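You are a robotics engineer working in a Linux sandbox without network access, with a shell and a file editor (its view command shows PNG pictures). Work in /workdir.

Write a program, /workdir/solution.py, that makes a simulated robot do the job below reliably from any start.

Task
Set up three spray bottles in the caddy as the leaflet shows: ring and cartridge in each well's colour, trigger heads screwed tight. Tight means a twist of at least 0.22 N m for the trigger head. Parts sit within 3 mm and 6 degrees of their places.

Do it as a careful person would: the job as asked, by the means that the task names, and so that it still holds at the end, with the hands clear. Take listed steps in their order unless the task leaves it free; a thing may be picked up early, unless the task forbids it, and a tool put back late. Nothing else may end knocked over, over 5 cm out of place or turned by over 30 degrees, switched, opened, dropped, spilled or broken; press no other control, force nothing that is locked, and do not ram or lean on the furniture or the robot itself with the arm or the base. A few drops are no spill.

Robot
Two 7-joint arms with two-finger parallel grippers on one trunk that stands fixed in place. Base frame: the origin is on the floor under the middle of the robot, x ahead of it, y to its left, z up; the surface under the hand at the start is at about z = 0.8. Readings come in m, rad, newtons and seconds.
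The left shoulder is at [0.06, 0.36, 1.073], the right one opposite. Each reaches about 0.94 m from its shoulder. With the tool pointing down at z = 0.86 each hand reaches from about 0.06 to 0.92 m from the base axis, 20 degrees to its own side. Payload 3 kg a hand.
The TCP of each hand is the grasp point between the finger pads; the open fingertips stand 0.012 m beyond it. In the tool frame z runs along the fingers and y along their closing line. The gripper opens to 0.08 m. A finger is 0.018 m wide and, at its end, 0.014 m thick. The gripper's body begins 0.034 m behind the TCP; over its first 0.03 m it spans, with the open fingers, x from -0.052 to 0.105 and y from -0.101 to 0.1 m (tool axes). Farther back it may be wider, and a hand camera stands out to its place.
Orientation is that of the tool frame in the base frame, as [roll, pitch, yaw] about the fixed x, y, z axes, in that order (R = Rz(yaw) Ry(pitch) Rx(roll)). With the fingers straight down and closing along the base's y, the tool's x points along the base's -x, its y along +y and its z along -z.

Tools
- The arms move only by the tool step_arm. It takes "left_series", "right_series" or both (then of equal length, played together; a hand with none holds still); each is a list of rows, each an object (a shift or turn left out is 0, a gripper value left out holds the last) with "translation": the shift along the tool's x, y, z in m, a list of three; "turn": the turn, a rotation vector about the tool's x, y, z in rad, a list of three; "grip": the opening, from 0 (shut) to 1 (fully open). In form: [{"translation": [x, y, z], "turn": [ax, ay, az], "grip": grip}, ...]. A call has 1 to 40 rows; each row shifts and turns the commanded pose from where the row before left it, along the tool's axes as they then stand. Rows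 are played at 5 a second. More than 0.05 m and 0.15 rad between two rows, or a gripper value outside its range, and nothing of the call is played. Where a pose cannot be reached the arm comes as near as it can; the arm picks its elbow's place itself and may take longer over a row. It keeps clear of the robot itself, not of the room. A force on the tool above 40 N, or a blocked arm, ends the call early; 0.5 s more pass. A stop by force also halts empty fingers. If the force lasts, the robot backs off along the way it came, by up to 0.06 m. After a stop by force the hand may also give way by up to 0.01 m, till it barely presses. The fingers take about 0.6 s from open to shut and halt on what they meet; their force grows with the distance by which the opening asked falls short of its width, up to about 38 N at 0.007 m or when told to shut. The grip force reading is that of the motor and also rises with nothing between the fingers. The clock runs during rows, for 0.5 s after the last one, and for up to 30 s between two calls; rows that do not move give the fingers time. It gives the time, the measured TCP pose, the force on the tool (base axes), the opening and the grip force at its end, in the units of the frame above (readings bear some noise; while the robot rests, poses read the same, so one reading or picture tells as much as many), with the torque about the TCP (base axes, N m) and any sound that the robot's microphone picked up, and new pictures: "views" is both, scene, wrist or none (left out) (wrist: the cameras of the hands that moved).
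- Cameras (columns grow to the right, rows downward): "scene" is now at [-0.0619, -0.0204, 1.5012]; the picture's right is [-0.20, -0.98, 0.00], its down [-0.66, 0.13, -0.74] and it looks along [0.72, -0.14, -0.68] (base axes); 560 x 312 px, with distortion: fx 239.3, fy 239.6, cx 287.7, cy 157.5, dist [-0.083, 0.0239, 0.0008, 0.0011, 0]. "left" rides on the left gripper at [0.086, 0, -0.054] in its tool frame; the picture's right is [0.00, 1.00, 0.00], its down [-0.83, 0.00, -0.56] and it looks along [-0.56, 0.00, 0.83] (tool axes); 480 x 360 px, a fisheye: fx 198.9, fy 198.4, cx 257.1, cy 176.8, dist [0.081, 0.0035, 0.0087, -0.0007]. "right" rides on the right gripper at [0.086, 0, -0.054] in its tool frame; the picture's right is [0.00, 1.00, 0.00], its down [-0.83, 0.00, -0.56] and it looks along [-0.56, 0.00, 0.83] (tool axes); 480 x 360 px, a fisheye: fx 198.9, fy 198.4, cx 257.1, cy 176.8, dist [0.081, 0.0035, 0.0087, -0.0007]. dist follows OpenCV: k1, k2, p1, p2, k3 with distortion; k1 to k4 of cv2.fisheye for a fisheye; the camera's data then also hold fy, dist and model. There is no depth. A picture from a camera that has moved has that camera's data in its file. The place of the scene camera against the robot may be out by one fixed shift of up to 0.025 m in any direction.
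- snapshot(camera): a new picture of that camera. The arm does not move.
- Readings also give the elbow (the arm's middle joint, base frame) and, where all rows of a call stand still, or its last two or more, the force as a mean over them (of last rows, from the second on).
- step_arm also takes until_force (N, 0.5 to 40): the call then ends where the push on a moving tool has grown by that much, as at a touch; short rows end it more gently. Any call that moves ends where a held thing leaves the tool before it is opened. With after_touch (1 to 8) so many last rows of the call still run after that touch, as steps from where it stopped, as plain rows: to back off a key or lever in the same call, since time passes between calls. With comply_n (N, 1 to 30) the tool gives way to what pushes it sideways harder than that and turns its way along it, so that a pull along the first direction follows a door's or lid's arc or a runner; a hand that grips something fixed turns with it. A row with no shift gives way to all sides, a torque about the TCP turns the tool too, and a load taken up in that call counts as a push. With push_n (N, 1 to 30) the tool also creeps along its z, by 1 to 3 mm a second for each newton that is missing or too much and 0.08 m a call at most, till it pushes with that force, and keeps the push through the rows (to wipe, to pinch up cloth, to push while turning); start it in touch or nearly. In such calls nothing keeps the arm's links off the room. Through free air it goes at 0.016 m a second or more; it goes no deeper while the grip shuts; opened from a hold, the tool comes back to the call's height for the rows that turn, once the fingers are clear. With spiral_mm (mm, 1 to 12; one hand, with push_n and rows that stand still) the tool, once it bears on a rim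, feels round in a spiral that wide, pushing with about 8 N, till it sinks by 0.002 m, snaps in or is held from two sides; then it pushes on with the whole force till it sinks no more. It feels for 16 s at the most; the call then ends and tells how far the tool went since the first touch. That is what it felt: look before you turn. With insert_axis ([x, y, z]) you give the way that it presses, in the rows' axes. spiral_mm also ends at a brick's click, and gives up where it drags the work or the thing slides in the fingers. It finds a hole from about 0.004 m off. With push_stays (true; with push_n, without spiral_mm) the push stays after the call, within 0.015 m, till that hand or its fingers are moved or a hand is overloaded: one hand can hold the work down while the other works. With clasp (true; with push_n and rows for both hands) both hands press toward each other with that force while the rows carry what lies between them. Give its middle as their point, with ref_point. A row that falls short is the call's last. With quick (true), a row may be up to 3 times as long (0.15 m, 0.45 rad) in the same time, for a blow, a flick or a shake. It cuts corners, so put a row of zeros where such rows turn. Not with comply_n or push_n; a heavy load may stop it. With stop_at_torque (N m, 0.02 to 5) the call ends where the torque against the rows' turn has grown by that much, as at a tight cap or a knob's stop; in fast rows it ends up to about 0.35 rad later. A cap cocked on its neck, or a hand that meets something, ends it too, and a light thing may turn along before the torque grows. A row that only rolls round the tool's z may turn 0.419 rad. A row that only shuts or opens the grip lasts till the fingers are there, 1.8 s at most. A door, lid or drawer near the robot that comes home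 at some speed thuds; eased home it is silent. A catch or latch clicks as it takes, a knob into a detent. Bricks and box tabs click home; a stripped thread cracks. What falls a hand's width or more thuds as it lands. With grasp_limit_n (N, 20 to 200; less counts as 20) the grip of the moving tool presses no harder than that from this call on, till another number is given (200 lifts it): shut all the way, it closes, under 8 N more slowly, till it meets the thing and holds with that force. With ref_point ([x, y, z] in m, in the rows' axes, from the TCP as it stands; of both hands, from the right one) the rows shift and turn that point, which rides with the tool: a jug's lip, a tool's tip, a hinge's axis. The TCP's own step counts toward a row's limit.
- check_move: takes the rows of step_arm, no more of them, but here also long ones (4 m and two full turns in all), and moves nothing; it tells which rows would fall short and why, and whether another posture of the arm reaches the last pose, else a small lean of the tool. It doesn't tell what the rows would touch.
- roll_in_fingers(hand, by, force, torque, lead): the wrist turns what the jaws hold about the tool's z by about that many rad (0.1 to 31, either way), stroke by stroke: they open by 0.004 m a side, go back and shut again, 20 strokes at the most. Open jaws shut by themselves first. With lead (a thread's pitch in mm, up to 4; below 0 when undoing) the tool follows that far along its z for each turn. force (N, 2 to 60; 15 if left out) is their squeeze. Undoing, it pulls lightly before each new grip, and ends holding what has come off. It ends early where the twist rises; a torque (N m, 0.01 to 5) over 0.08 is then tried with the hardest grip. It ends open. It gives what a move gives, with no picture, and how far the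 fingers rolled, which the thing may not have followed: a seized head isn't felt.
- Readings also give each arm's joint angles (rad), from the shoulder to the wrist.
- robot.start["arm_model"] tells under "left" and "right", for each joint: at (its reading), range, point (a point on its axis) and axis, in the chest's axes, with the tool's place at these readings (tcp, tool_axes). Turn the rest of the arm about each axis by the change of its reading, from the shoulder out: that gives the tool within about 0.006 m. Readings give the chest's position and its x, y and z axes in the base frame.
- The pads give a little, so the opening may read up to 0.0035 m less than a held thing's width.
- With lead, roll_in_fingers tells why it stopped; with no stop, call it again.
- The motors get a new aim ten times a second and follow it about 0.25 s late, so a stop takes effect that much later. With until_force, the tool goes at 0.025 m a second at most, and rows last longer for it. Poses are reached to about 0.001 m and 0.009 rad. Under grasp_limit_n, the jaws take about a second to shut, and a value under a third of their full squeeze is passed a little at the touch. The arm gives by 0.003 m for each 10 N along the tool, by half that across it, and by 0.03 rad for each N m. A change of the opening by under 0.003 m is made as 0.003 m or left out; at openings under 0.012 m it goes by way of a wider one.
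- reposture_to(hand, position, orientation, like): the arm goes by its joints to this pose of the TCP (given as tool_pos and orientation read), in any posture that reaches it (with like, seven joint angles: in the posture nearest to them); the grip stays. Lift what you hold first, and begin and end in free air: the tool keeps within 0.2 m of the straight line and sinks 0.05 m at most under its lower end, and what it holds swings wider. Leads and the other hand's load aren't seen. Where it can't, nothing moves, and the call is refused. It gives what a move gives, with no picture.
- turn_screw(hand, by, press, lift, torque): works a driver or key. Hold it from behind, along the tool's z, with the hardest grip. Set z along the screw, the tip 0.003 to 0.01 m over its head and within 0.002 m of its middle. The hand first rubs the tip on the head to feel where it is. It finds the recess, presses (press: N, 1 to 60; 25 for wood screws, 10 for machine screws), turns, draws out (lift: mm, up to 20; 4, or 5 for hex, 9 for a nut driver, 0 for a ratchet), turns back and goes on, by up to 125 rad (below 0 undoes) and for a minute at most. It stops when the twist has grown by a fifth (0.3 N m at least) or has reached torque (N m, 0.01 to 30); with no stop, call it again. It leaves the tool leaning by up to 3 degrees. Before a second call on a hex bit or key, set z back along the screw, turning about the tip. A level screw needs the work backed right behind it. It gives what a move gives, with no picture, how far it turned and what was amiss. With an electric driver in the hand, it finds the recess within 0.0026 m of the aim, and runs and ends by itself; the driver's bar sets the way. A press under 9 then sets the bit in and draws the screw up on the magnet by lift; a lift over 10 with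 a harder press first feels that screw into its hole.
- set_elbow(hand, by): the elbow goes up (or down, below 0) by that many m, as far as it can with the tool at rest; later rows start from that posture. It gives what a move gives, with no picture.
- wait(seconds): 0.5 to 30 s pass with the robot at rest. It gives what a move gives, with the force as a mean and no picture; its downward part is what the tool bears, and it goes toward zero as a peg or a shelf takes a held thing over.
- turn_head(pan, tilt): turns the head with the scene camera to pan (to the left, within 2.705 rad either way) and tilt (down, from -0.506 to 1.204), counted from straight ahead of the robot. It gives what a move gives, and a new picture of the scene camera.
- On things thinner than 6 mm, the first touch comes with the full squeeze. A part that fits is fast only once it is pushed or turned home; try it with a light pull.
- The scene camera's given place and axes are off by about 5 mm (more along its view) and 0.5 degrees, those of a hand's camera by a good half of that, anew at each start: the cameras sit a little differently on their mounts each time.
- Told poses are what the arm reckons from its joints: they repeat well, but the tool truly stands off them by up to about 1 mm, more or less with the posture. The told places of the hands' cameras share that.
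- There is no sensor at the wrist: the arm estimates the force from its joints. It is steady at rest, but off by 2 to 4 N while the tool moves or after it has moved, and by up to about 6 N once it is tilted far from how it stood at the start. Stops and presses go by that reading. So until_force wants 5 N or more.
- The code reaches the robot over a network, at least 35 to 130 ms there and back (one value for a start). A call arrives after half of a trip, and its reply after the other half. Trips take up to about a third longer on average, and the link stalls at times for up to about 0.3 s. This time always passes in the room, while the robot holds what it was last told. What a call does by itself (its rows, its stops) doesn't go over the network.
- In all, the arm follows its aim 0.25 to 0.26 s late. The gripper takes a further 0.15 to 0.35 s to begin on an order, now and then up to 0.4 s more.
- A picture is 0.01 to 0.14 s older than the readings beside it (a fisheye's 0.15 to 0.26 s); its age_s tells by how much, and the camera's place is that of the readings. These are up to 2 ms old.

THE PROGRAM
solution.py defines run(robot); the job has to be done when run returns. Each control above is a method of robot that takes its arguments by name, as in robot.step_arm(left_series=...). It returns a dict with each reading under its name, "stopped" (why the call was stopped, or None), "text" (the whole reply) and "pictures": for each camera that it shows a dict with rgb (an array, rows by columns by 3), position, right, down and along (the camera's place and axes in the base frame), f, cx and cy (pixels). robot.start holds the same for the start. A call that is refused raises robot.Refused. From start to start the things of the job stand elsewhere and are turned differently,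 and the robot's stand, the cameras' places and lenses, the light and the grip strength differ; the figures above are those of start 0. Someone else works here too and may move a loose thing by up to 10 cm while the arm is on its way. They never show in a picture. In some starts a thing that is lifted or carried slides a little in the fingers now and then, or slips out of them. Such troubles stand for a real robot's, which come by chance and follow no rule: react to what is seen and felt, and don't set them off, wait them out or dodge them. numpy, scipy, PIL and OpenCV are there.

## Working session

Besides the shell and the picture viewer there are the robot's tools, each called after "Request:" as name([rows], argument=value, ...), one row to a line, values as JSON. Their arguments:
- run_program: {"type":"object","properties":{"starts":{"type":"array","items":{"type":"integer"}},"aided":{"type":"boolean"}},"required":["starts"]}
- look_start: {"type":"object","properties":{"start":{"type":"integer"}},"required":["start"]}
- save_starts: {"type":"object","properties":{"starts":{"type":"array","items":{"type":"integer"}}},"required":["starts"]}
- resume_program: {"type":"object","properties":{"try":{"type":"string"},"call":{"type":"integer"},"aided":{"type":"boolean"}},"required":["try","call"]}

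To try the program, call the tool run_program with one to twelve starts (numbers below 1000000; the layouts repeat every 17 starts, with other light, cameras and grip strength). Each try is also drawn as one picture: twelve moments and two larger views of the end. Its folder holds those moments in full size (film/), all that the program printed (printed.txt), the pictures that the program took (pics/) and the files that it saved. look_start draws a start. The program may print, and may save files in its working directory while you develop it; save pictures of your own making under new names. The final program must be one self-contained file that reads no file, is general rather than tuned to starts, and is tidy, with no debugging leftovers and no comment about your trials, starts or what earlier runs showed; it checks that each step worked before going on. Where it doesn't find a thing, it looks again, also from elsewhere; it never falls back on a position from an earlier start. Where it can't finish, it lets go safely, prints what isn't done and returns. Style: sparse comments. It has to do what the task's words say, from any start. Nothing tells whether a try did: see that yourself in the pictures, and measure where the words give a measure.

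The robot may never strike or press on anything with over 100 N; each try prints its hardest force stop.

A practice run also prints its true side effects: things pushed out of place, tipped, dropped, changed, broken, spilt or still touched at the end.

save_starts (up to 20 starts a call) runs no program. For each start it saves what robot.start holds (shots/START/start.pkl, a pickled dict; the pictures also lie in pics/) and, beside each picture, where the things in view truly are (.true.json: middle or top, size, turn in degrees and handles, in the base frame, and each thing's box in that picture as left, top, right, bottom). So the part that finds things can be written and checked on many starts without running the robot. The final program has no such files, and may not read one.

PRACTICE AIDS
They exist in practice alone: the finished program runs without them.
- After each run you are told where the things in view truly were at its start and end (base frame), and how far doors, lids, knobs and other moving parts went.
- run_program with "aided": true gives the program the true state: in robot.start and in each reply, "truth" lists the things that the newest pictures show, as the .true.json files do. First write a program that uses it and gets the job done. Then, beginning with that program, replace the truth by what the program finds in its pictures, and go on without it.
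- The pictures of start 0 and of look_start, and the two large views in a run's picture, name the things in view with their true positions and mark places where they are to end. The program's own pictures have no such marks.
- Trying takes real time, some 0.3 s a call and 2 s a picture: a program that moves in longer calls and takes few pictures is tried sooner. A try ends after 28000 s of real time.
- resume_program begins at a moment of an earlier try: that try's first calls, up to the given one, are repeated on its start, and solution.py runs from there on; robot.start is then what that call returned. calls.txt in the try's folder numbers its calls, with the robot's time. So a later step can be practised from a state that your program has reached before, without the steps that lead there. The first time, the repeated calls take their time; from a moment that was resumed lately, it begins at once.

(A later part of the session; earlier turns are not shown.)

```bash
cd /workdir; cat src/h_eyes.py src/g_scene.py src/f_rig.py
```

```text
# ---------------------------------------------------------------- getting about and looking

# Board frame: where the hands look from (x, y, height over the mat, yaw in degrees).
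SURVEY = {"right": ((0.02, 0, 0.25, 180), (0, -0.22, 0.25, 90), (-0.05, 0, 0.25, 0), (-0.03, -0.3, 0.25, 0),
                    (0, -0.27, 0.25, -90)),
          "left": ((-0.07, 0.36, 0.3, 90), (0.02, 0.3, 0.3, 180), (-0.12, 0.42, 0.3, 0), (-0.08, 0.08, 0.25, -20),
                   (-0.02, 0.2, 0.27, -90))}
SEATED = np.array([2 * MM, 2 * MM, 0.1 * MM, 0.05 * DEG, 0.05 * DEG, 0.1 * DEG])


class Scout:
    """Moves the hands clear of what is known, and keeps the scene up to date."""

    def __init__(self, robot):
        self.rig = Rig(robot)
        self.arms = self.rig.arms
        self.scene, self.askew = None, itertools.cycle((0, 0, -35, 35))
        self.plan = self.grip = None  # the plan under way, and the pose of its part in the tool frame

    def held(self):
        return [] if self.grip is None else [self.plan.body]

    def load(self, arm, swings=(0,)):
        """Points of what the arm carries, in the tool frame, swung about the pads by each of the angles."""
        if self.grip is not None and arm is self.plan.arm:
            grips = turn(Y, DEG * np.array(swings)) @ self.grip
            return carry(grips, self.plan.body.shape.skin[::len(swings)]).reshape(-1, 3)
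        return None

    def sweep(self, arm):
        """The room that the load may take up: held by something thin, it can swing far."""
        return self.load(arm, (0, -20, 20, -42, 42, -70, 70) if self.rig.width(arm) < 6 * MM else (0, -2, 2))

    def go(self, arm, T, q):
        begin, stops = self.rig.joints(arm), [q]
        if self.scene:
            stops = route(arm, self.scene.world(), begin, q, self.rig.width(arm), self.sweep(arm))
        if not stops:
            raise Trouble(f"there is no clear way for the {arm.side} arm")
        for via in stops[:-1]:
            self.rig.swing(arm, via)
        self.rig.swing(arm, q, T)

    def park(self, arm):
        if not within(self.rig.tool(arm), arm.parked, 20 * MM, 0.2):
            self.go(arm, arm.parked, arm.parked_joints)

    def travel(self, arm, T, near):
        """Takes the tool to the pose, in a posture near the given one, with the other arm out of the way."""
        for other in self.arms:
            if other is not arm:
                self.park(other)
        q, error = arm.inverse(T[None], near[None], 15, 0)
        if error[0] > 3 * MM:
            raise Trouble(f"the {arm.side} arm does not reach the place")
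        self.go(arm, T, q[0])

    def view_from(self, arms, place, yaw):
        """Looks down from the place, higher or leaning where it has to. Gives a list of one view or none."""
        for higher, tilt, arm in itertools.product((0, 0.07), (0, 12, 24, 36), arms):
            sideways = unit(np.cross(place - arm.shoulder, Z))
            T = pose(place + higher * Z) @ turn(sideways, tilt * DEG) @ turn(Z, yaw) @ DOWN
            q, strain = arm.solve(T[None])
            if not np.isfinite(strain[0]) or arm.spare_reach(T[None])[0] < 10 * MM:
                continue
            if self.scene:
                world = self.scene.world()
                if min(world.gaps(T[None], Rig.SPAN)[0], world.arm_gaps(arm, q)[0]) < 15 * MM:
                    continue
            self.travel(arm, T, q[0])
            if self.load(arm) is None:
                self.rig.grip(arm, Rig.SPAN)
            return [self.rig.look(arm)]
        return []

    def views_around(self, point):
        arms = sorted(self.arms, key=lambda arm: abs(arm.shoulder[1] - point[1]))
        return [view for yaw in np.array((-90, 0, 90, 180)) * DEG for view in self.view_from(
            arms, np.r_[point[:2] - 0.04 * np.array([np.cos(yaw), np.sin(yaw)]), MAT + 0.21], yaw)]

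    def views_all_over(self):
        board, askew = self.scene.board.T, next(self.askew)
        arms = sorted(self.arms, key=lambda arm: self.rig.tool(arm)[0, 3], reverse=True)
        return [view for arm in arms for *place, yaw in SURVEY[arm.side] for view in self.view_from(
            [arm], carry(board, np.array(place)), heading(board[:3, 0]) + (yaw + askew) * DEG)]

    def find_caddy(self):
        for arm in self.arms:
            self.rig.slide(arm, [shift(Z, max(1.18 - self.rig.tool(arm)[2, 3], 0)) @ self.rig.tool(arm)])
        for y in (-0.18, 0.05, -0.35):
            caddy, views = Body("caddy", pose((0.6, y, MAT))), self.view_from(self.arms, np.array([0.58, y, 1.22]), 0)
            if views and locate(caddy, views, yaws=range(-90, 90, 4), anew=True):
                return caddy
        raise Trouble("the caddy is not to be seen")

    def survey(self):
        """Finds the caddy, the board, the leaflet and the parts, and corrects the cameras' mounts."""
        caddy = self.find_caddy()
        board = Body("board", pose(caddy.T[:3, 3] + 35 * MM * X))
        scene = self.scene = Scene(board, caddy)
        views = self.views_all_over()
        pads = [pad_view(own) for arm in self.arms if (own := [view for view in views if view.mount is arm.mount])]
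        for view in pads:
            align_on_pads(view)
        fit([caddy, board], views, FLAT, pad_views=pads)
        if not (locate(caddy, views) and locate(board, views, [caddy], range(-8, 9, 2))):
            raise Trouble("the caddy and its board are not seen well enough")
        fit([caddy, board], views, FLAT, FINE, pad_views=pads)
        for view in views:
            view.mask()
        colours = read_labels(caddy, nearest_views(caddy, views))
        if not colours:
            raise Trouble("the labels of the wells cannot be read")
        scene.wells = [Well(caddy, place, colour) for place, colour in zip(WELLS, colours)]
        leaflet = locate_leaflet(board, [view for view in views if view.mount is self.arms[1].mount])
        if leaflet.score > 0.45:
            scene.fixed, scene.zones = [caddy, leaflet], []
        self.find_parts(views)

    def find_parts(self, views, around=None):
        """Searches the views for the missing parts, and takes a closer look at doubtful places."""
        def sift(near):
            found, guesses = search(scene.missing(), views, [scene.board] + scene.bodies(), scene.board, near)
            scene.loose += found
            return guesses

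        def doubtful(guesses):
            visited = []
            for guess in guesses:
                if (len(visited) < 4 and guess.name in scene.missing()
                        and all(np.linalg.norm(guess.centre - point) > 0.1 for point in visited)):
                    visited.append(guess.centre)
                    yield guess.centre
            if scene.missing():
                yield scene.caddy.centre

        scene = self.scene
        rejected = sift(around) if scene.missing() else []
        for place in scene.free_posts() if scene.stage() == "head" else ():
            scene.loose += self.upright_head(place, views)
        for point in doubtful(rejected) if around is None else ():
            views = views + self.views_around(point)
            sift(point)

    def review(self, around=None):
        """Looks again around a point, or all over, and brings the scene up to date."""
        scene = self.scene
        views = self.views_all_over() if around is None else self.views_around(around)

        def in_sight(body, reach):
            return nearest_views(body, views) and (around is None or np.linalg.norm((body.centre - around)[:2]) < reach)

        caddy, board = scene.caddy.at(scene.caddy.T), scene.board.at(scene.board.T)
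        if in_sight(caddy, 0.25):
            if not locate(caddy, views, scene.bodies(scene.caddy)):
                raise Trouble("the caddy is not to be seen")
            scene.move_caddy(caddy.T)
        if locate(board, views, scene.bodies(), ()):
            scene.board.T = board.T
        for body in [body for body in scene.loose if in_sight(body, 0.17)]:
            settle(body, views, [scene.board] + scene.bodies(body))
            polish(body, views, [scene.board] + scene.bodies(body))
            if body.score < body.shape.enough:
                scene.loose.remove(body)
        for well in scene.wells:
            if in_sight(Body("bottle", well.seat("bottle")), 0.17):
                self.check_well(well, views)
        self.find_parts(views, around)

    def follow_caddy(self, arm):
        """Finds the caddy again with the hand that holds a part."""
        caddy, views = self.scene.caddy.at(self.scene.caddy.T), [self.rig.look(arm)]
        for yaw in (0, 180, 90, None):
            if locate(caddy, views, self.scene.bodies(self.scene.caddy)):
                self.scene.move_caddy(caddy.T)
                return
            if yaw is not None:
                views += self.view_from([arm], caddy.T[:3, 3] + 0.34 * Z, yaw * DEG)

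    def upright_head(self, place, views):
        """A missing head that the views show upright at the place, in a list of one or none."""
        if "head" not in self.scene.missing():
            return []
        others = [self.scene.board] + self.scene.bodies()
        guesses = [Body("head", T) for T in spun([place], 36)]
        near = nearest_views(guesses[0], views)
        guesses.sort(key=lambda guess: -support(guess, near, others, 2))
        for guess in guesses[:3]:
            settle(guess, views, others)
        head = max(guesses, key=lambda guess: guess.score)
        return [head] if head.score > 0.4 and standing(head) and apart(head.T, place)[0] < 25 * MM else []

    def sighted(self, body, views, slack, whole=None):
        """A copy of the body, which may be part of a whole, fitted to the views from where it was."""
        others = [other for other in [self.scene.board] + self.scene.bodies() if other not in (body, whole)]
        others += [held.at(views[0].tool @ self.grip) for held in self.held()]
        seen = body.at(body.T)
        fit([seen], views, slack, COARSE, others)
        seen.score = support(seen, views, others)
        return seen

    def track(self, body, views, slack=FLAT, share=1.0):
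        """The body's corrected pose, or None if the views do not show it."""
        seen = self.sighted(body, views, slack)
        return seen.T if seen.score > share * body.shape.enough else None

    def sits(self, body, views):
        """Whether the views show the part on its seat."""
        def tones(view, tone, *profile):
            uv = view.project(carry(body.T, MM * lathe(*profile)))[:, None]
            return sample(view.tones[..., :4], uv)[:, 0, CHANNEL[tone]] * sample(view.valid, uv)[:, 0]

        if body.kind == "ring":
            return any(np.percentile(tones(view, body.name.split()[0], (19.5, 10)), 70) > 0.25 for view in views)
        if body.kind == "cartridge":  # a dark hole in a light flange
            return any(tones(view, "white", (0, 47), (1.5, 47), (3, 47)).min()
                       < 0.55 * np.percentile(tones(view, "white", (9.5, 48.8)), 20) for view in views)
        T = self.track(body, views, SEATED if body.kind == "bottle" else FLAT, 0.8) if views else None
        return T is not None and apart(T, body.T)[0] < 4 * MM

    def check_well(self, well, views):
        """Takes the well's top part off the record if it is not there, and puts a missing one on it that is."""
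        if "head" in well.parts and well.unsure:
            del well.parts["head"]
            well.unsure = False
        if self.scene.stage() == "head" and "head" not in well.parts:
            for head in self.upright_head(shift(Z, THREAD_TRAVEL) @ well.seat("head"), views):
                well.put(head, True)
        if "head" in well.parts:
            return
        if well.top and not self.sits(well.top, nearest_views(well.top, views)):
            del well.parts[well.top.kind]
            well.unsure = False
        kind = PARTS[len(well.parts)]
        body = Body(well.name(kind), well.seat(kind))
        if kind != "head" and body.name in self.scene.missing() and self.sits(body, nearest_views(body, views)):
            well.put(body, True)


# ---------------------------------------------------------------- what is where

NAMES = ["bottle"] * 3 + ["head"] * 3 + [f"{colour} {kind}" for kind in ("ring", "cartridge") for colour in COLOURS]
SEAT = {"bottle": 4 * MM, "ring": 86.4 * MM, "cartridge": 70.2 * MM, "head": 9 * MM}
MOUTH = {"bottle": 37 * MM, "ring": 30 * MM, "cartridge": 32 * MM, "head": 105 * MM, "post": 110.5 * MM}
THREAD_TURN, THREAD_TRAVEL = 619 * DEG, 5 * MM  # of a head, from the first touch till it is tight
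CARTRIDGE_DROP = 14 * MM
LEAFLET_SIDE = [(-0.25, 0.25), (0.4, 1), (-1, 0.26)]


class Well:
    """A well of the caddy, its colour, and the parts that sit in it."""

    def __init__(self, caddy, place, colour):
        self.caddy, self.place, self.colour, self.parts = caddy, place, colour, {}
        self.unsure = False  # the top part has yet to be pressed home or screwed tight
        self.turn_left = 0.0  # the least that its head has yet to be turned

    def seat(self, kind):
        T = self.caddy.T @ pose(self.place * (MM, MM, 0) + SEAT["bottle"] * Z)
        if "bottle" in self.parts:
            T[:3, 3] = self.parts["bottle"].T[:3, 3]
        return T if kind == "bottle" else T @ shift(Z, SEAT[kind]) @ turn(Z, np.pi * (kind == "head"))

    @property
    def top(self):
        return list(self.parts.values())[-1] if self.parts else None

    def put(self, body, unsure):
        self.parts[body.kind], self.unsure = body, unsure

    def name(self, kind):
        return f"{self.colour} {kind}" if kind in ("ring", "cartridge") else kind


class Scene:
    def __init__(self, board, caddy):
        self.board, self.caddy = board, caddy
        self.fixed, self.loose, self.wells, self.zones = [caddy], [], [], [LEAFLET_SIDE]
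        self.give = 0.0  # of the margin round the low things behind the board, for a part that lies among them

    def seated(self):
        return [part for well in self.wells for part in well.parts.values()]

    def bodies(self, *but):
        return [body for body in self.fixed + self.seated() + self.loose if body not in but]

    def missing(self):
        names = list(NAMES)
        for body in self.seated() + self.loose:
            names.remove(body.name)
        return names

    def stage(self):
        """The kind of part whose turn it is, or None when all are in."""
        return next((kind for kind in PARTS if any(kind not in well.parts for well in self.wells)), None)

    def over_wells(self, body):
        return (abs(carry(inv(self.caddy.T), body.skin)[:, :2]) < (28 * MM, 128 * MM)).all(1).any()

    def move_caddy(self, T):
        change = T @ inv(self.caddy.T)
        for body in [self.caddy] + self.seated():
            body.T = change @ body.T

    def world(self, *but):
        return World(self.board, self.bodies(*but), self.zones, self.give)

    def later(self, body):
        """The world as it will be when it is the body's turn."""
        if body.kind == self.stage():
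            return self.world(body)
        stage = PARTS.index(body.kind)
        filled = [Body(well.name(kind), well.seat(kind)) for well in self.wells for kind in PARTS[:stage]]
        waiting = [other for other in self.loose if other is not body and PARTS.index(other.kind) >= stage]
        return World(self.board, self.fixed + filled + waiting, self.zones, self.give)

    def free_posts(self):
        """The poses of a head in each of the posts that hold none."""
        poses = [self.board.T @ pose(post * MM + 4 * MM * Z) for post in POSTS]
        return [T for T in poses if all(apart(T, body.T)[0] > 30 * MM for body in filter(standing, self.loose))]

    def post_goal(self, arms, world):
        """The free posts from which a head can then be taken from above, or None."""
        poses, holds = spun(self.free_posts(), 24), HOLDS["standing head"]
        cost = np.min([reach(arm, world, poses, holds, holds.cost, shift(Z, LIFT), 240)[0].min(1) for arm in arms], 0)
        return Goal("post", poses, MOUTH["post"], cost, -40 * MM * self.board.T[:3, 0]) if cost.min() < np.inf else None

    def goal_for(self, arms, world, body):
        """Where the body has to go next. A lying head is stood in a post first, so that it ends facing the labels."""
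        wells = [well for well in self.wells if well.name(body.kind) == body.name and body.kind not in well.parts]
        if body.kind != "head":
            poses = [well.seat(body.kind) @ shift(Z, CARTRIDGE_DROP * (body.kind == "cartridge")) for well in wells]
            return Goal("well", spun(poses, SPINS[body.kind]), MOUTH[body.kind])
        unscrewed = shift(Z, THREAD_TRAVEL) @ turn(Z, THREAD_TURN)
        poses = spun([well.seat("head") @ unscrewed for well in wells], 24)
        cost = [0.02 * abs(well.place[1]) + 60 * bool(turned) for well in wells for turned in range(24)]
        goal = Goal("well", poses, MOUTH["head"], cost, 50 * MM * self.board.T[:3, 0])
        return goal if standing(body) else self.post_goal(arms, world) or goal

    def layby_for(self, arms, body, avoid=()):
        later = self.later(body)
        others = np.vstack([np.empty((0, 3)), *avoid])
        return layby(arms, self.board, self.world(body), later, body, self.goal_for(arms, later, body), others)

    def well_at(self, T):
        return min(self.wells, key=lambda well: np.linalg.norm((well.seat("bottle") - T)[:2, 3]))


# ---------------------------------------------------------------- the robot

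class Trouble(Exception):
    """A step did not go as planned."""


def rows_between(begin, end, step, angle=0.12):
    way, spin = end[:3, 3] - begin[:3, 3], rotvec(begin[:3, :3].T @ end[:3, :3])
    n = int(max(np.linalg.norm(way) / step, np.linalg.norm(spin) / angle)) + 1
    axes = [begin[:3, :3] @ Rotation.from_rotvec(spin * k / n).as_matrix() for k in range(n)]
    return [{"translation": (way @ R / n).tolist(), "turn": (spin / n).tolist()} for R in axes]


def apart(a, b):
    """Distance and angle between two poses."""
    return np.linalg.norm(a[:3, 3] - b[:3, 3]), np.linalg.norm(rotvec(a[:3, :3].T @ b[:3, :3]))


def within(a, b, distance, angle):
    return bool(np.all(np.array(apart(a, b)) < (distance, angle)))


class Rig:
    """The robot's controls and its latest readings."""
    SPAN = 80 * MM

    def __init__(self, robot):
        self.robot, self.now = robot, robot.start
        self.arms = [Arm(side, robot.start) for side in ("right", "left")]
        self.seats = {arm: inv(self.tool(arm)) @ camera_pose(robot.start["pictures"][arm.side]) for arm in self.arms}

    def read(self, arm, name):
        return np.array(self.now[f"{arm.side}_{name}"])

    def tool(self, arm):
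        return pose(self.read(arm, "tool_pos"), Rotation.from_euler("xyz", self.read(arm, "orientation")).as_matrix())

    def joints(self, arm):
        return self.read(arm, "joint angles")

    def width(self, arm):
        return float(self.read(arm, "gripper_width"))

    def play(self, arm, rows, **options):
        """Plays the rows; tells why they were stopped, if they were."""
        for k in range(0, len(rows), 40):
            self.now = self.robot.step_arm(**{arm.side + "_series": rows[k:k + 40]}, **options)
            if self.now["stopped"]:
                return self.now["stopped"]
        return None

    def slide(self, arm, poses, steps=40 * MM, **options):
        """Moves the tool straight from pose to pose, in rows as long as the steps."""
        legs = zip([self.tool(arm), *poses], poses, np.broadcast_to(steps, len(poses)))
        return self.play(arm, [row for leg in legs for row in rows_between(*leg)], **options)

    def grip(self, arm, opening):
        if abs(self.width(arm) - opening) > 2 * MM:
            self.play(arm, [{"grip": float(opening / self.SPAN)}])

    def shut(self, arm):
        """Shuts the fingers, again if a jolt has halted them."""
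        if all(self.play(arm, [{"grip": 0.0}]) for _ in range(3)):
            raise Trouble(f"the {arm.side} fingers cannot shut")

    def swing(self, arm, q, T=None):
        """Goes straight through joint space to the posture, whose exact pose may be given."""
        begin = self.joints(arm)
        goal, length = arm.forward(q[None])[0][0] if T is None else T, abs(q - begin).max()
        if length < 1.8 and self.reposture(arm, q, goal):
            stopped = self.now["stopped"]
        elif length < 0.4:
            stopped = self.slide(arm, [*arm.forward(np.linspace(begin, q, 5)[1:-1])[0], goal], until_force=15)
            stopped = stopped or not within(self.tool(arm), goal, 8 * MM, 3 * DEG) and "it falls short"
        else:
            self.swing(arm, (begin + q) / 2)
            return self.swing(arm, q, T)
        if stopped:
            raise Trouble(f"the {arm.side} arm did not get there ({stopped})")

    def reposture(self, arm, q, T):
        try:
            self.now = self.robot.reposture_to(hand=arm.side, position=T[:3, 3].tolist(), like=q.tolist(),
                                               orientation=Rotation.from_matrix(T[:3, :3]).as_euler("xyz").tolist())
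        except self.robot.Refused:
            return False
        return True

    def pause(self, seconds):
        self.now = self.robot.wait(seconds=seconds)

    def look(self, arm):
        self.pause(0.5)
        picture = self.robot.snapshot(camera=arm.side)["pictures"][arm.side]
        return View(picture, self.tool(arm), self.width(arm), self.seats[arm], arm.mount)
```

```bash
cd /workdir; sleep 420; cat m1.log m2.log; cat hook.py
```

```text
== 0 calls 325 short 0.0  39s (30)  hH(100,-56)>m(10,-286)rR59 c28g4.1; hH(-65,-299)>pPr c17g4.0; hH(102,-116)>wr c14; hH(-138,-140)>m(-145,-194)rR4 c21; hH(-79,-233)>pPr c17g4.0; hH(102,-116)>wr c16; hH(152,223)>m(-91,370)l c28; hH(-92,293)>pPr c18g3.9; hH(102,-116)>wr c19; OK
== 1 calls 300 short 0.0  41s (30)  hH(92,-32)>m(-71,-170)rR4 c19g2.5; bB(-10,413)>wl c13g2.4; hH(-71,-247)>pPr c4g4.1; hH(-152,-109)>m(-144,-195)r c8; hH(-77,-233)>pPr c4g4.1; hH(36,262)>m(-144,-195)r c8; hH(-77,-233)>pPr c4g4.1; OK
== 2 calls 284 short 10.5 {'st step take head'} 36s (24)  hH(152,-34)>m(-153,-127)rR4 c16g3.3; hH(-104,-186)>pPr c4g4.1; hH(-67,-395)>pPr c8; hH(116,-163)>m(-113,-167)rR12 c9; hH(-63,-226)>pPr c4g4.1; OK
== 3 calls 309 short 0.1  49s (38)  bR(170,-14)>m(-109,-230)rR44 c9g3.5; hH(-162,105)>m(-153,-207)rR4 c10; hH(-103,-266)>pPr c4g4.0; hH(144,-191)>m(65,-308)r c13; hH(-10,-294)>pPr c4g4.0; hH(100,235)>m(-64,-211)r c13; hH(11,-225)>pPr c4g4.0; OK
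== 4 calls 336 short 0.0  62s (50)  hH(156,4)>m(-113,-146)rR12 c40g0.5; bB(154,189)>m(-110,229)lR27 c3g3.8; hH(-64,-206)>pPr c17g4.0; hH(102,-116)>wr c14; hH(-4,371)>m(7,376)lR4 c23g4.8; hH(-19,304)>pPr c18g3.7; hH(102,-116)>wr c16; hH(-114,-14)>m(-14,-325)rR12 c26g4.5; hH(-81,-286)>pPr c17g4.0; hH(102,-116)>wr c16; OK
== 5 calls 302 short 0.0  50s (42)  rR(103,-59)>m(69,-190)rR7 c9; hH(-107,106)>pPr c8g4.5; hH(-136,-154)>m(-114,-166)rR4 c8; hH(-65,-225)>pPr c4g3.9; hH(76,28)>m(26,-150)rR4 c13g2.5; hH(26,-227)>pPr c4g3.9; OK
== 6 calls 300 short 0.0  53s (45)  hH(161,-83)>m(-25,-174)r c11g2.5; hH(41,-213)>pPr c4g3.9; hH(-150,-64)>m(184,-288)r c12g2.5; hH(109,-274)>pPr c4g3.9; hH(38,76)>m(4,-348)rR59 c14g3.0; hH(-70,-334)>pPr c4g3.9; OK
== 7 calls 291 short 0.0  75s (60)  hH(160,-132)>pPr c9g3.8; hH(-147,42)>m(5,-288)rR12 c11; hH(-70,-274)>pPr c4g4.2; hH(82,-33)>m(-126,-370)rR4 c57g-1.0; hH(-126,-293)>pPr c7g4.2; OK
== 9 calls 286 short 0.1  44s (34)  hH(-148,-11)>pPr c6g4.8; hH(123,-190)>m(71,-266)rR4 c9; hH(-4,-279)>pPr c4g3.9; hH(50,-410)>m(-64,-211)r c10; hH(11,-225)>pPr c4g3.9; OK
== 10 calls 291 short 0.0  34s (26)  hH(100,-215)>pPr c7; hH(106,237)>m(-124,345)l c9g4.1; hH(-58,306)>pPr c4g4.4; hH(-142,111)>m(-164,308)lR59 c10; hH(-88,294)>pPr c4g4.4; OK
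== 11 calls 341 short 0.0  38s (30)  hH(50,-6)>m(27,-223)rR4 c23; rR(168,-142)>m(-110,-289)rR7 c38g1.7; gC(186,-56)>m(-92,210)rR20 c35g3.6; hH(0,-295)>pPr c17g4.1; hH(102,-116)>wr c14; hH(94,300)>pPr c20; hH(102,-116)>wr c16; hH(-151,-138)>m(-165,-231)r c25; hH(-89,-245)>pPr c17g4.1; hH(102,-116)>wr c16; OK
== 12 calls 301 short 0.0  46s (38)  hH(-150,101)>m(-46,-175)r c8g2.5; hH(20,-213)>pPr c4g4.1; hH(149,48)>m(83,-307)rR4 c11g2.5; hH(7,-294)>pPr c4g4.1; hH(-141,-141)>m(-86,-194)rR4 c8g2.6; hH(-19,-233)>pPr c4g4.1; OK
== 13 calls 306 short 0.2  38s (30)  hH(99,70)>m(-4,-194)rR59 c15g3.3; hH(61,-233)>pPr c3g4.1; hH(84,207)>m(-104,-231)r c11g4.2; hH(-28,-245)>pPr c4g4.1; hH(79,-113)>m(-70,-253)r c14g2.5; hH(5,-240)>pPr c4g4.1; OK
== 14 calls 292 short 0.1  43s (33)  bB(-117,448)>m(-109,210)lR27 c6g4.1; hH(42,259)>pPr c4; hH(153,-95)>pPr c14g2.5; hH(39,65)>m(-45,-211)rR4 c13g4.6; hH(30,-225)>pPr c4g3.9; OK
== 15 calls 286 short 0.0  39s (29)  hH(146,-23)>m(-135,-211)rR4 c17g2.5; hH(-109,-283)>pPr c4g3.9; hH(65,-154)>pPr c5; hH(148,-122)>m(27,-150)rR12 c10; hH(26,-227)>pPr c4g3.8; OK
== 16 calls 280 short 0.0  60s (53)  hH(0,-240)>m(181,-245)rR4 c7; hH(114,-283)>pPr c3g3.9; hH(-27,256)>m(99,-189)r c9g4.3; hH(49,-248)>pPr c4g4.0; hH(62,-84)>m(189,-246)rR59 c10; hH(113,-259)>pPr c4g3.9; OK


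# ======== dev hooks
import os, pickle, time, traceback
np.set_printoptions(suppress=True, linewidth=200, precision=1)
LOG = open("log.txt", "w"); SHOTS = []; STATES = []; CALLS = [0]; JOB = [None]; T0 = time.process_time()
def log(*a): print(f"[{CALLS[0]} {JOB[0].rig.now['clock']:.0f}s c{time.process_time()-T0:.0f}]", *a, file=LOG, flush=True)
class Spy:
    def __init__(s, r): s.r, s.start, s.Refused, s.last = r, r.start, r.Refused, None
    def __getattr__(s, k):
        def f(**a):
            CALLS[0] += 1
            try: s.last = getattr(s.r, k)(**a)
            except s.Refused as e: log("  refused", k, str(e)[:100]); raise
            extra = [l[:110] for l in s.last["text"].split("\n") if "sound" in l or "heard" in l]
            if "spiral_mm" in a: log("  spiral", s.last["text"][:300].replace("\n", " "))
            if s.last["stopped"] or extra: log("  stop:", k, (s.last["stopped"] or "")[:90].replace("the force on the tool changed by as much as was asked", "F"), *extra)
            return s.last
        return f
def rel(p): return np.round((p[:3] - JOB[0].scene.board.T[:3, 3]) * 1000).astype(int)
def truth_err(b):
    tr = JOB[0].rig.robot.last.get("truth") or []
    key = {"caddy": "bottle caddy", "board": "bottle caddy board", "bottle": "square bottle", "head": "trigger head"}.get(b.name)
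    if b.name == "post": return ""
    tr = [t for t in tr if (t["name"] == key if key else t["name"].startswith(b.name.split()[0]) and t["name"].endswith(b.kind))]
    if not tr: return ""
    t = min(tr, key=lambda t: np.linalg.norm(b.centre - t["centre"]))
    d = (b.centre - t["centre"]) * 1000
    return f"err{d[:2] if b.name == 'board' else d} tilt {lean(b.T)/DEG:.0f}/{t['tilt']} yaw {t['yaw']}"
def diff(a, b):
    return f"{(a[:3, 3] - b[:3, 3]) * 1000} {rotvec(a[:3, :3] @ b[:3, :3].T) / DEG}"
def hook(cls, name):
    def deco(f):
        old = getattr(cls, name); setattr(cls, name, lambda self, *a, **k: f(old, self, *a, **k))
    return deco
def dump(job):
    sc = job.scene; B = lambda b: (b.name, b.T.copy(), b.moves)
    return dict(call=CALLS[0], board=B(sc.board), fixed=[B(b) for b in sc.fixed], loose=[B(b) for b in sc.loose], zones=sc.zones,
                wells=[(w.place, w.colour, [B(b) for b in w.parts.values()]) for w in sc.wells], mounts=[a.mount.copy() for a in job.arms], seats=[job.rig.seats[a] for a in job.arms])
def undump(d):
    def B(x):
        b = Body(x[0], x[1]); b.moves = x[2]; return b
    fixed = [B(x) for x in d["fixed"]]; sc = Scene(B(d["board"]), fixed[0]); sc.fixed, sc.zones = fixed, d["zones"]
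    sc.loose = [B(x) for x in d["loose"]]
    for place, colour, parts in d["wells"]:
        w = Well(sc.caddy, place, colour); w.parts = {b.kind: b for b in map(B, parts)}; sc.wells.append(w)
    return sc
@hook(Rig, "look")
def _(old, self, arm):
    v = old(self, arm); r = self.robot.last; p = dict(r["pictures"][arm.side]); job = JOB[0]
    p["rgb"] = cv2.imencode(".png", np.asarray(p["rgb"]))[1]
    SHOTS.append(dict(picture=p, tool=v.tool, width=self.width(arm), hand=arm.side, seat=self.seats[arm], call=CALLS[0], truth=r.get("truth"), scene=job.scene and dump(job),
                      held=job.held() and (job.plan.body.name, job.grip.copy())))
    return v
@hook(Job, "choose")
def _(old, self):
    STATES.append(dump(self)); pickle.dump((STATES, SHOTS), open("dev.pkl", "wb"))
    p = old(self); T, P = p.pick @ p.hold, p.place @ p.shut
    log(f"PLAN {p.body.name} {rel(p.body.centre)} -> {p.goal.kind} {rel(p.place[:, 3])} {p.arm.side} cost {p.cost:.0f} rough {p.rough} w{p.width*1000:.0f} o{p.opening*1000:.0f} z{p.hold[2,3]*1000:.0f} tilt {180-lean(T)/DEG:.0f}/{180-lean(P)/DEG:.0f}")
    return p
@hook(Scout, "find_parts")
def _(old, self, *a):
    old(self, *a); sc = self.scene
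    log("FOUND", *[f"{b.name[0]}{b.kind[0].upper()}{rel(b.centre)[:2]}t{lean(b.T)/DEG:.0f}:{b.score:.2f}" for b in sc.loose], "missing", sc.missing(), "fixed", len(sc.fixed))
@hook(Scout, "sighted")
def _(old, self, body, views, *a):
    s = old(self, body, views, *a)
    log(f"  track {body.name} #{len(SHOTS)-1} s{s.score:.2f}", f"d{(s.centre - body.centre)[:2]*1000} {rotvec(s.T[:3,:3]@body.T[:3,:3].T)[2]/DEG:.1f}", truth_err(s))
    return s
@hook(Job, "seen_grip")
def _(old, self, view, *a):
    g = old(self, view, *a)
    if g is None: log(f'  grip #{len(SHOTS)-1} NONE', truth_err(self.plan.body.at(view.tool @ self.grip))); return g
    b = self.plan.body.at(view.tool @ g); head = b.kind == "head"
    log(f"  grip #{len(SHOTS)-1} w{self.rig.width(self.plan.arm)*1000:.1f} s{support(Body('held head', b.T) if head else b,[view],within=1.5):.2f}", f"tube {support(Body('tube', b.T),[view]):.2f}" * (head and a == (True,)), diff(g, self.grip), truth_err(b))
    return g
@hook(Job, "screw")
def _(old, self, well):
    arm = self.plan.arm; h = lambda: wrap(heading((inv(well.seat("head")) @ self.rig.tool(arm) @ self.grip)[:3, 0])) / DEG
    log(f"  SCREW from {h():.1f} z{self.rig.tool(arm)[2,3]:.4f} j7 {self.rig.joints(arm)[6]:.2f}"); r = old(self, well); log(f"  SCREWED to {h():.1f}"); return r
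@hook(Job, "enter")
def _(old, self, plan, T, off):
    b = plan.body.at(self.rig.tool(plan.arm) @ self.grip); e = truth_err(b); old(self, plan, T, off)
    log(f"  enter left {(self.rig.tool(plan.arm) - T)[2, 3] * 1000:.1f} w{self.rig.width(plan.arm)*1000:.1f}", e)
@hook(Job, "make_fast")
def _(old, self, well): log("FAST", well.top.name); old(self, well)
@hook(Job, "step")
def _(old, self, doubt):
    try: old(self, doubt)
    except Trouble: raise
    except Exception: log("BUG", traceback.format_exc()); print("BUG"); raise
@hook(Rig, "slide")
def _(old, self, arm, poses, *a, **k):
    r = old(self, arm, poses, *a, **k)
    if r or apart(self.tool(arm), poses[-1])[0] > 1.5 * MM: log("  slide off", diff(self.tool(arm), poses[-1]), self.read(arm, "wrist_force"))
    return r
@hook(Job, "twist")
def _(old, self, arm, *a, **k):
    r = old(self, arm, *a, **k); log(f"  twist {r[0]/DEG:.0f} z{self.rig.tool(arm)[2,3]:.4f} tq {self.rig.read(arm,'torque')[2]:.2f} w{self.rig.width(arm)*1000:.1f}"); return r
@hook(Job, "tighten")
def _(old, self, arm):
    c = CALLS[0]; r = old(self, arm); log(f"  tighten {r} steps {CALLS[0]-c} tq {self.rig.read(arm,'torque')[2]:.2f}"); return r
_init = Trouble.__init__
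def _t(self, *a): _init(self, *a); log("TROUBLE", *a)
Trouble.__init__ = _t
def run(robot):
    spy = Spy(robot)
    if robot.start["clock"] > 1:
        import glob
        name, call = open("/workdir/resume.txt").read().split(); start = pickle.load(open(f"/workdir/runs/{name}/start.pkl", "rb"))
        spy.start = start; job = JOB[0] = Job(spy); job.rig.now = robot.start; CALLS[0] = int(call)
        d = [d for d in pickle.load(open(f"/workdir/runs/{name}/dev.pkl", "rb"))[0] if d["call"] == int(call)][0]
        job.scene = undump(d)
        for arm, m, k in zip(job.arms, d["mounts"], d["seats"]): arm.mount[:] = m; job.rig.seats[arm] = k
    else:
        start = {k: v for k, v in robot.start.items() if k != "pictures"}; start["pictures"] = {h: {k: v for k, v in p.items() if k != "rgb"} for h, p in robot.start["pictures"].items()}; job = JOB[0] = Job(spy)
    pickle.dump(start, open("start.pkl", "wb"))
    try: job.run(); log("END")
    except Exception: log(traceback.format_exc()); print(traceback.format_exc()[-600:])
    finally: pickle.dump((STATES, SHOTS), open("dev.pkl", "wb"))
```

```bash
cd /workdir; export OMP_NUM_THREADS=1; sleep 20; tail -1 m1.log; python t49.py 2>&1 | cut -c1-200 | tail -50
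```

```text
== 7 calls 291 short 0.0  75s (60)  hH(160,-132)>pPr c9g3.8; hH(-147,42)>m(5,-288)rR12 c11; hH(-70,-274)>pPr c4g4.2; hH(82,-33)>m(-126,-370)rR4 c57g-1.0; hH(-126,-293)>pPr c7g4.2; OK
('bottle', 'mat') 2 max [127. 135. 142. 147. 150.] mean 111 ends 65 edge% 0 stops 3.5 len 3.9
('bottle', 'well') 51 max [ 70.  78. 149. 160. 266.] mean 101 ends 75 edge% 0 stops 1.9 len 1.2
('cartridge', 'mat') 1 max [170. 170. 170. 170. 170.] mean 158 ends 76 edge% 0 stops 3.0 len 4.0
('cartridge', 'well') 51 max [148. 148. 150. 153. 210.] mean 137 ends 148 edge% 0 stops 2.2 len 1.4
('head', 'mat') 42 max [140. 172. 204. 263. 404.] mean 158 ends 103 edge% 3 stops 2.9 len 2.1
('head', 'post') 51 max [142. 170. 174. 180. 239.] mean 128 ends 142 edge% 1 stops 3.3 len 2.8
('head', 'well') 51 max [151. 151. 151. 151. 179.] mean 143 ends 151 edge% 0 stops 1.0 len 1.7
('ring', 'mat') 3 max [140. 145. 157. 165. 170.] mean 131 ends 70 edge% 0 stops 3.0 len 1.7
('ring', 'well') 51 max [148. 149. 152. 174. 178.] mean 138 ends 148 edge% 3 stops 2.3 len 1.2
36.48880624771118
bottle well l 255 w48 z [152. 328. 328. 151.] xy [-12. 349. -35.   0.] dq [ 0.4  0.6  0.1 -1.  -0.1  0.4 -2.2]
head mat r 329 w2 z [143. 328. 328. 167.] xy [ 166.   42. -144. -141.] dq [-0.2 -1.2  0.   1.8 -0.  -0.4 -1.1]
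bottle well r 249 w48 z [156. 328. 328. 155.] xy [141. 212. -35.  -0.] dq [-0.2 -0.7 -0.   1.2 -0.2 -0.   2.2]
head mat r 404 w2 z [143. 438. 438. 156.] xy [ 118.   61.   23. -179.] dq [-0.2 -0.5 -0.1  0.7 -0.2 -0.2 -0.9]
head mat r 275 w10 z [ 89. 293. 293.  96.] xy [-172.  123. -152. -294.] dq [-0.8  0.1 -0.4 -0.2  2.1  0.3  1.8]
bottle well l 266 w48 z [153. 329. 328. 152.] xy [-40. 375. -35.  -0.] dq [ 0.5  0.7  0.1 -1.2 -0.1  0.5 -2.4]
head mat r 300 w2 z [156. 328. 328. 126.] xy [  57.  -30.   -1. -272.] dq [-0.3  0.1  0.  -0.1 -0.4  0.3 -3. ]
cartridge well r 210 w26 z [ 84. 223. 223. 223. 223. 196.] xy [-140.  210.  -35. -100.] dq [-0.7  0.2 -0.1 -0.2  1.4  0.9  0.2]
```

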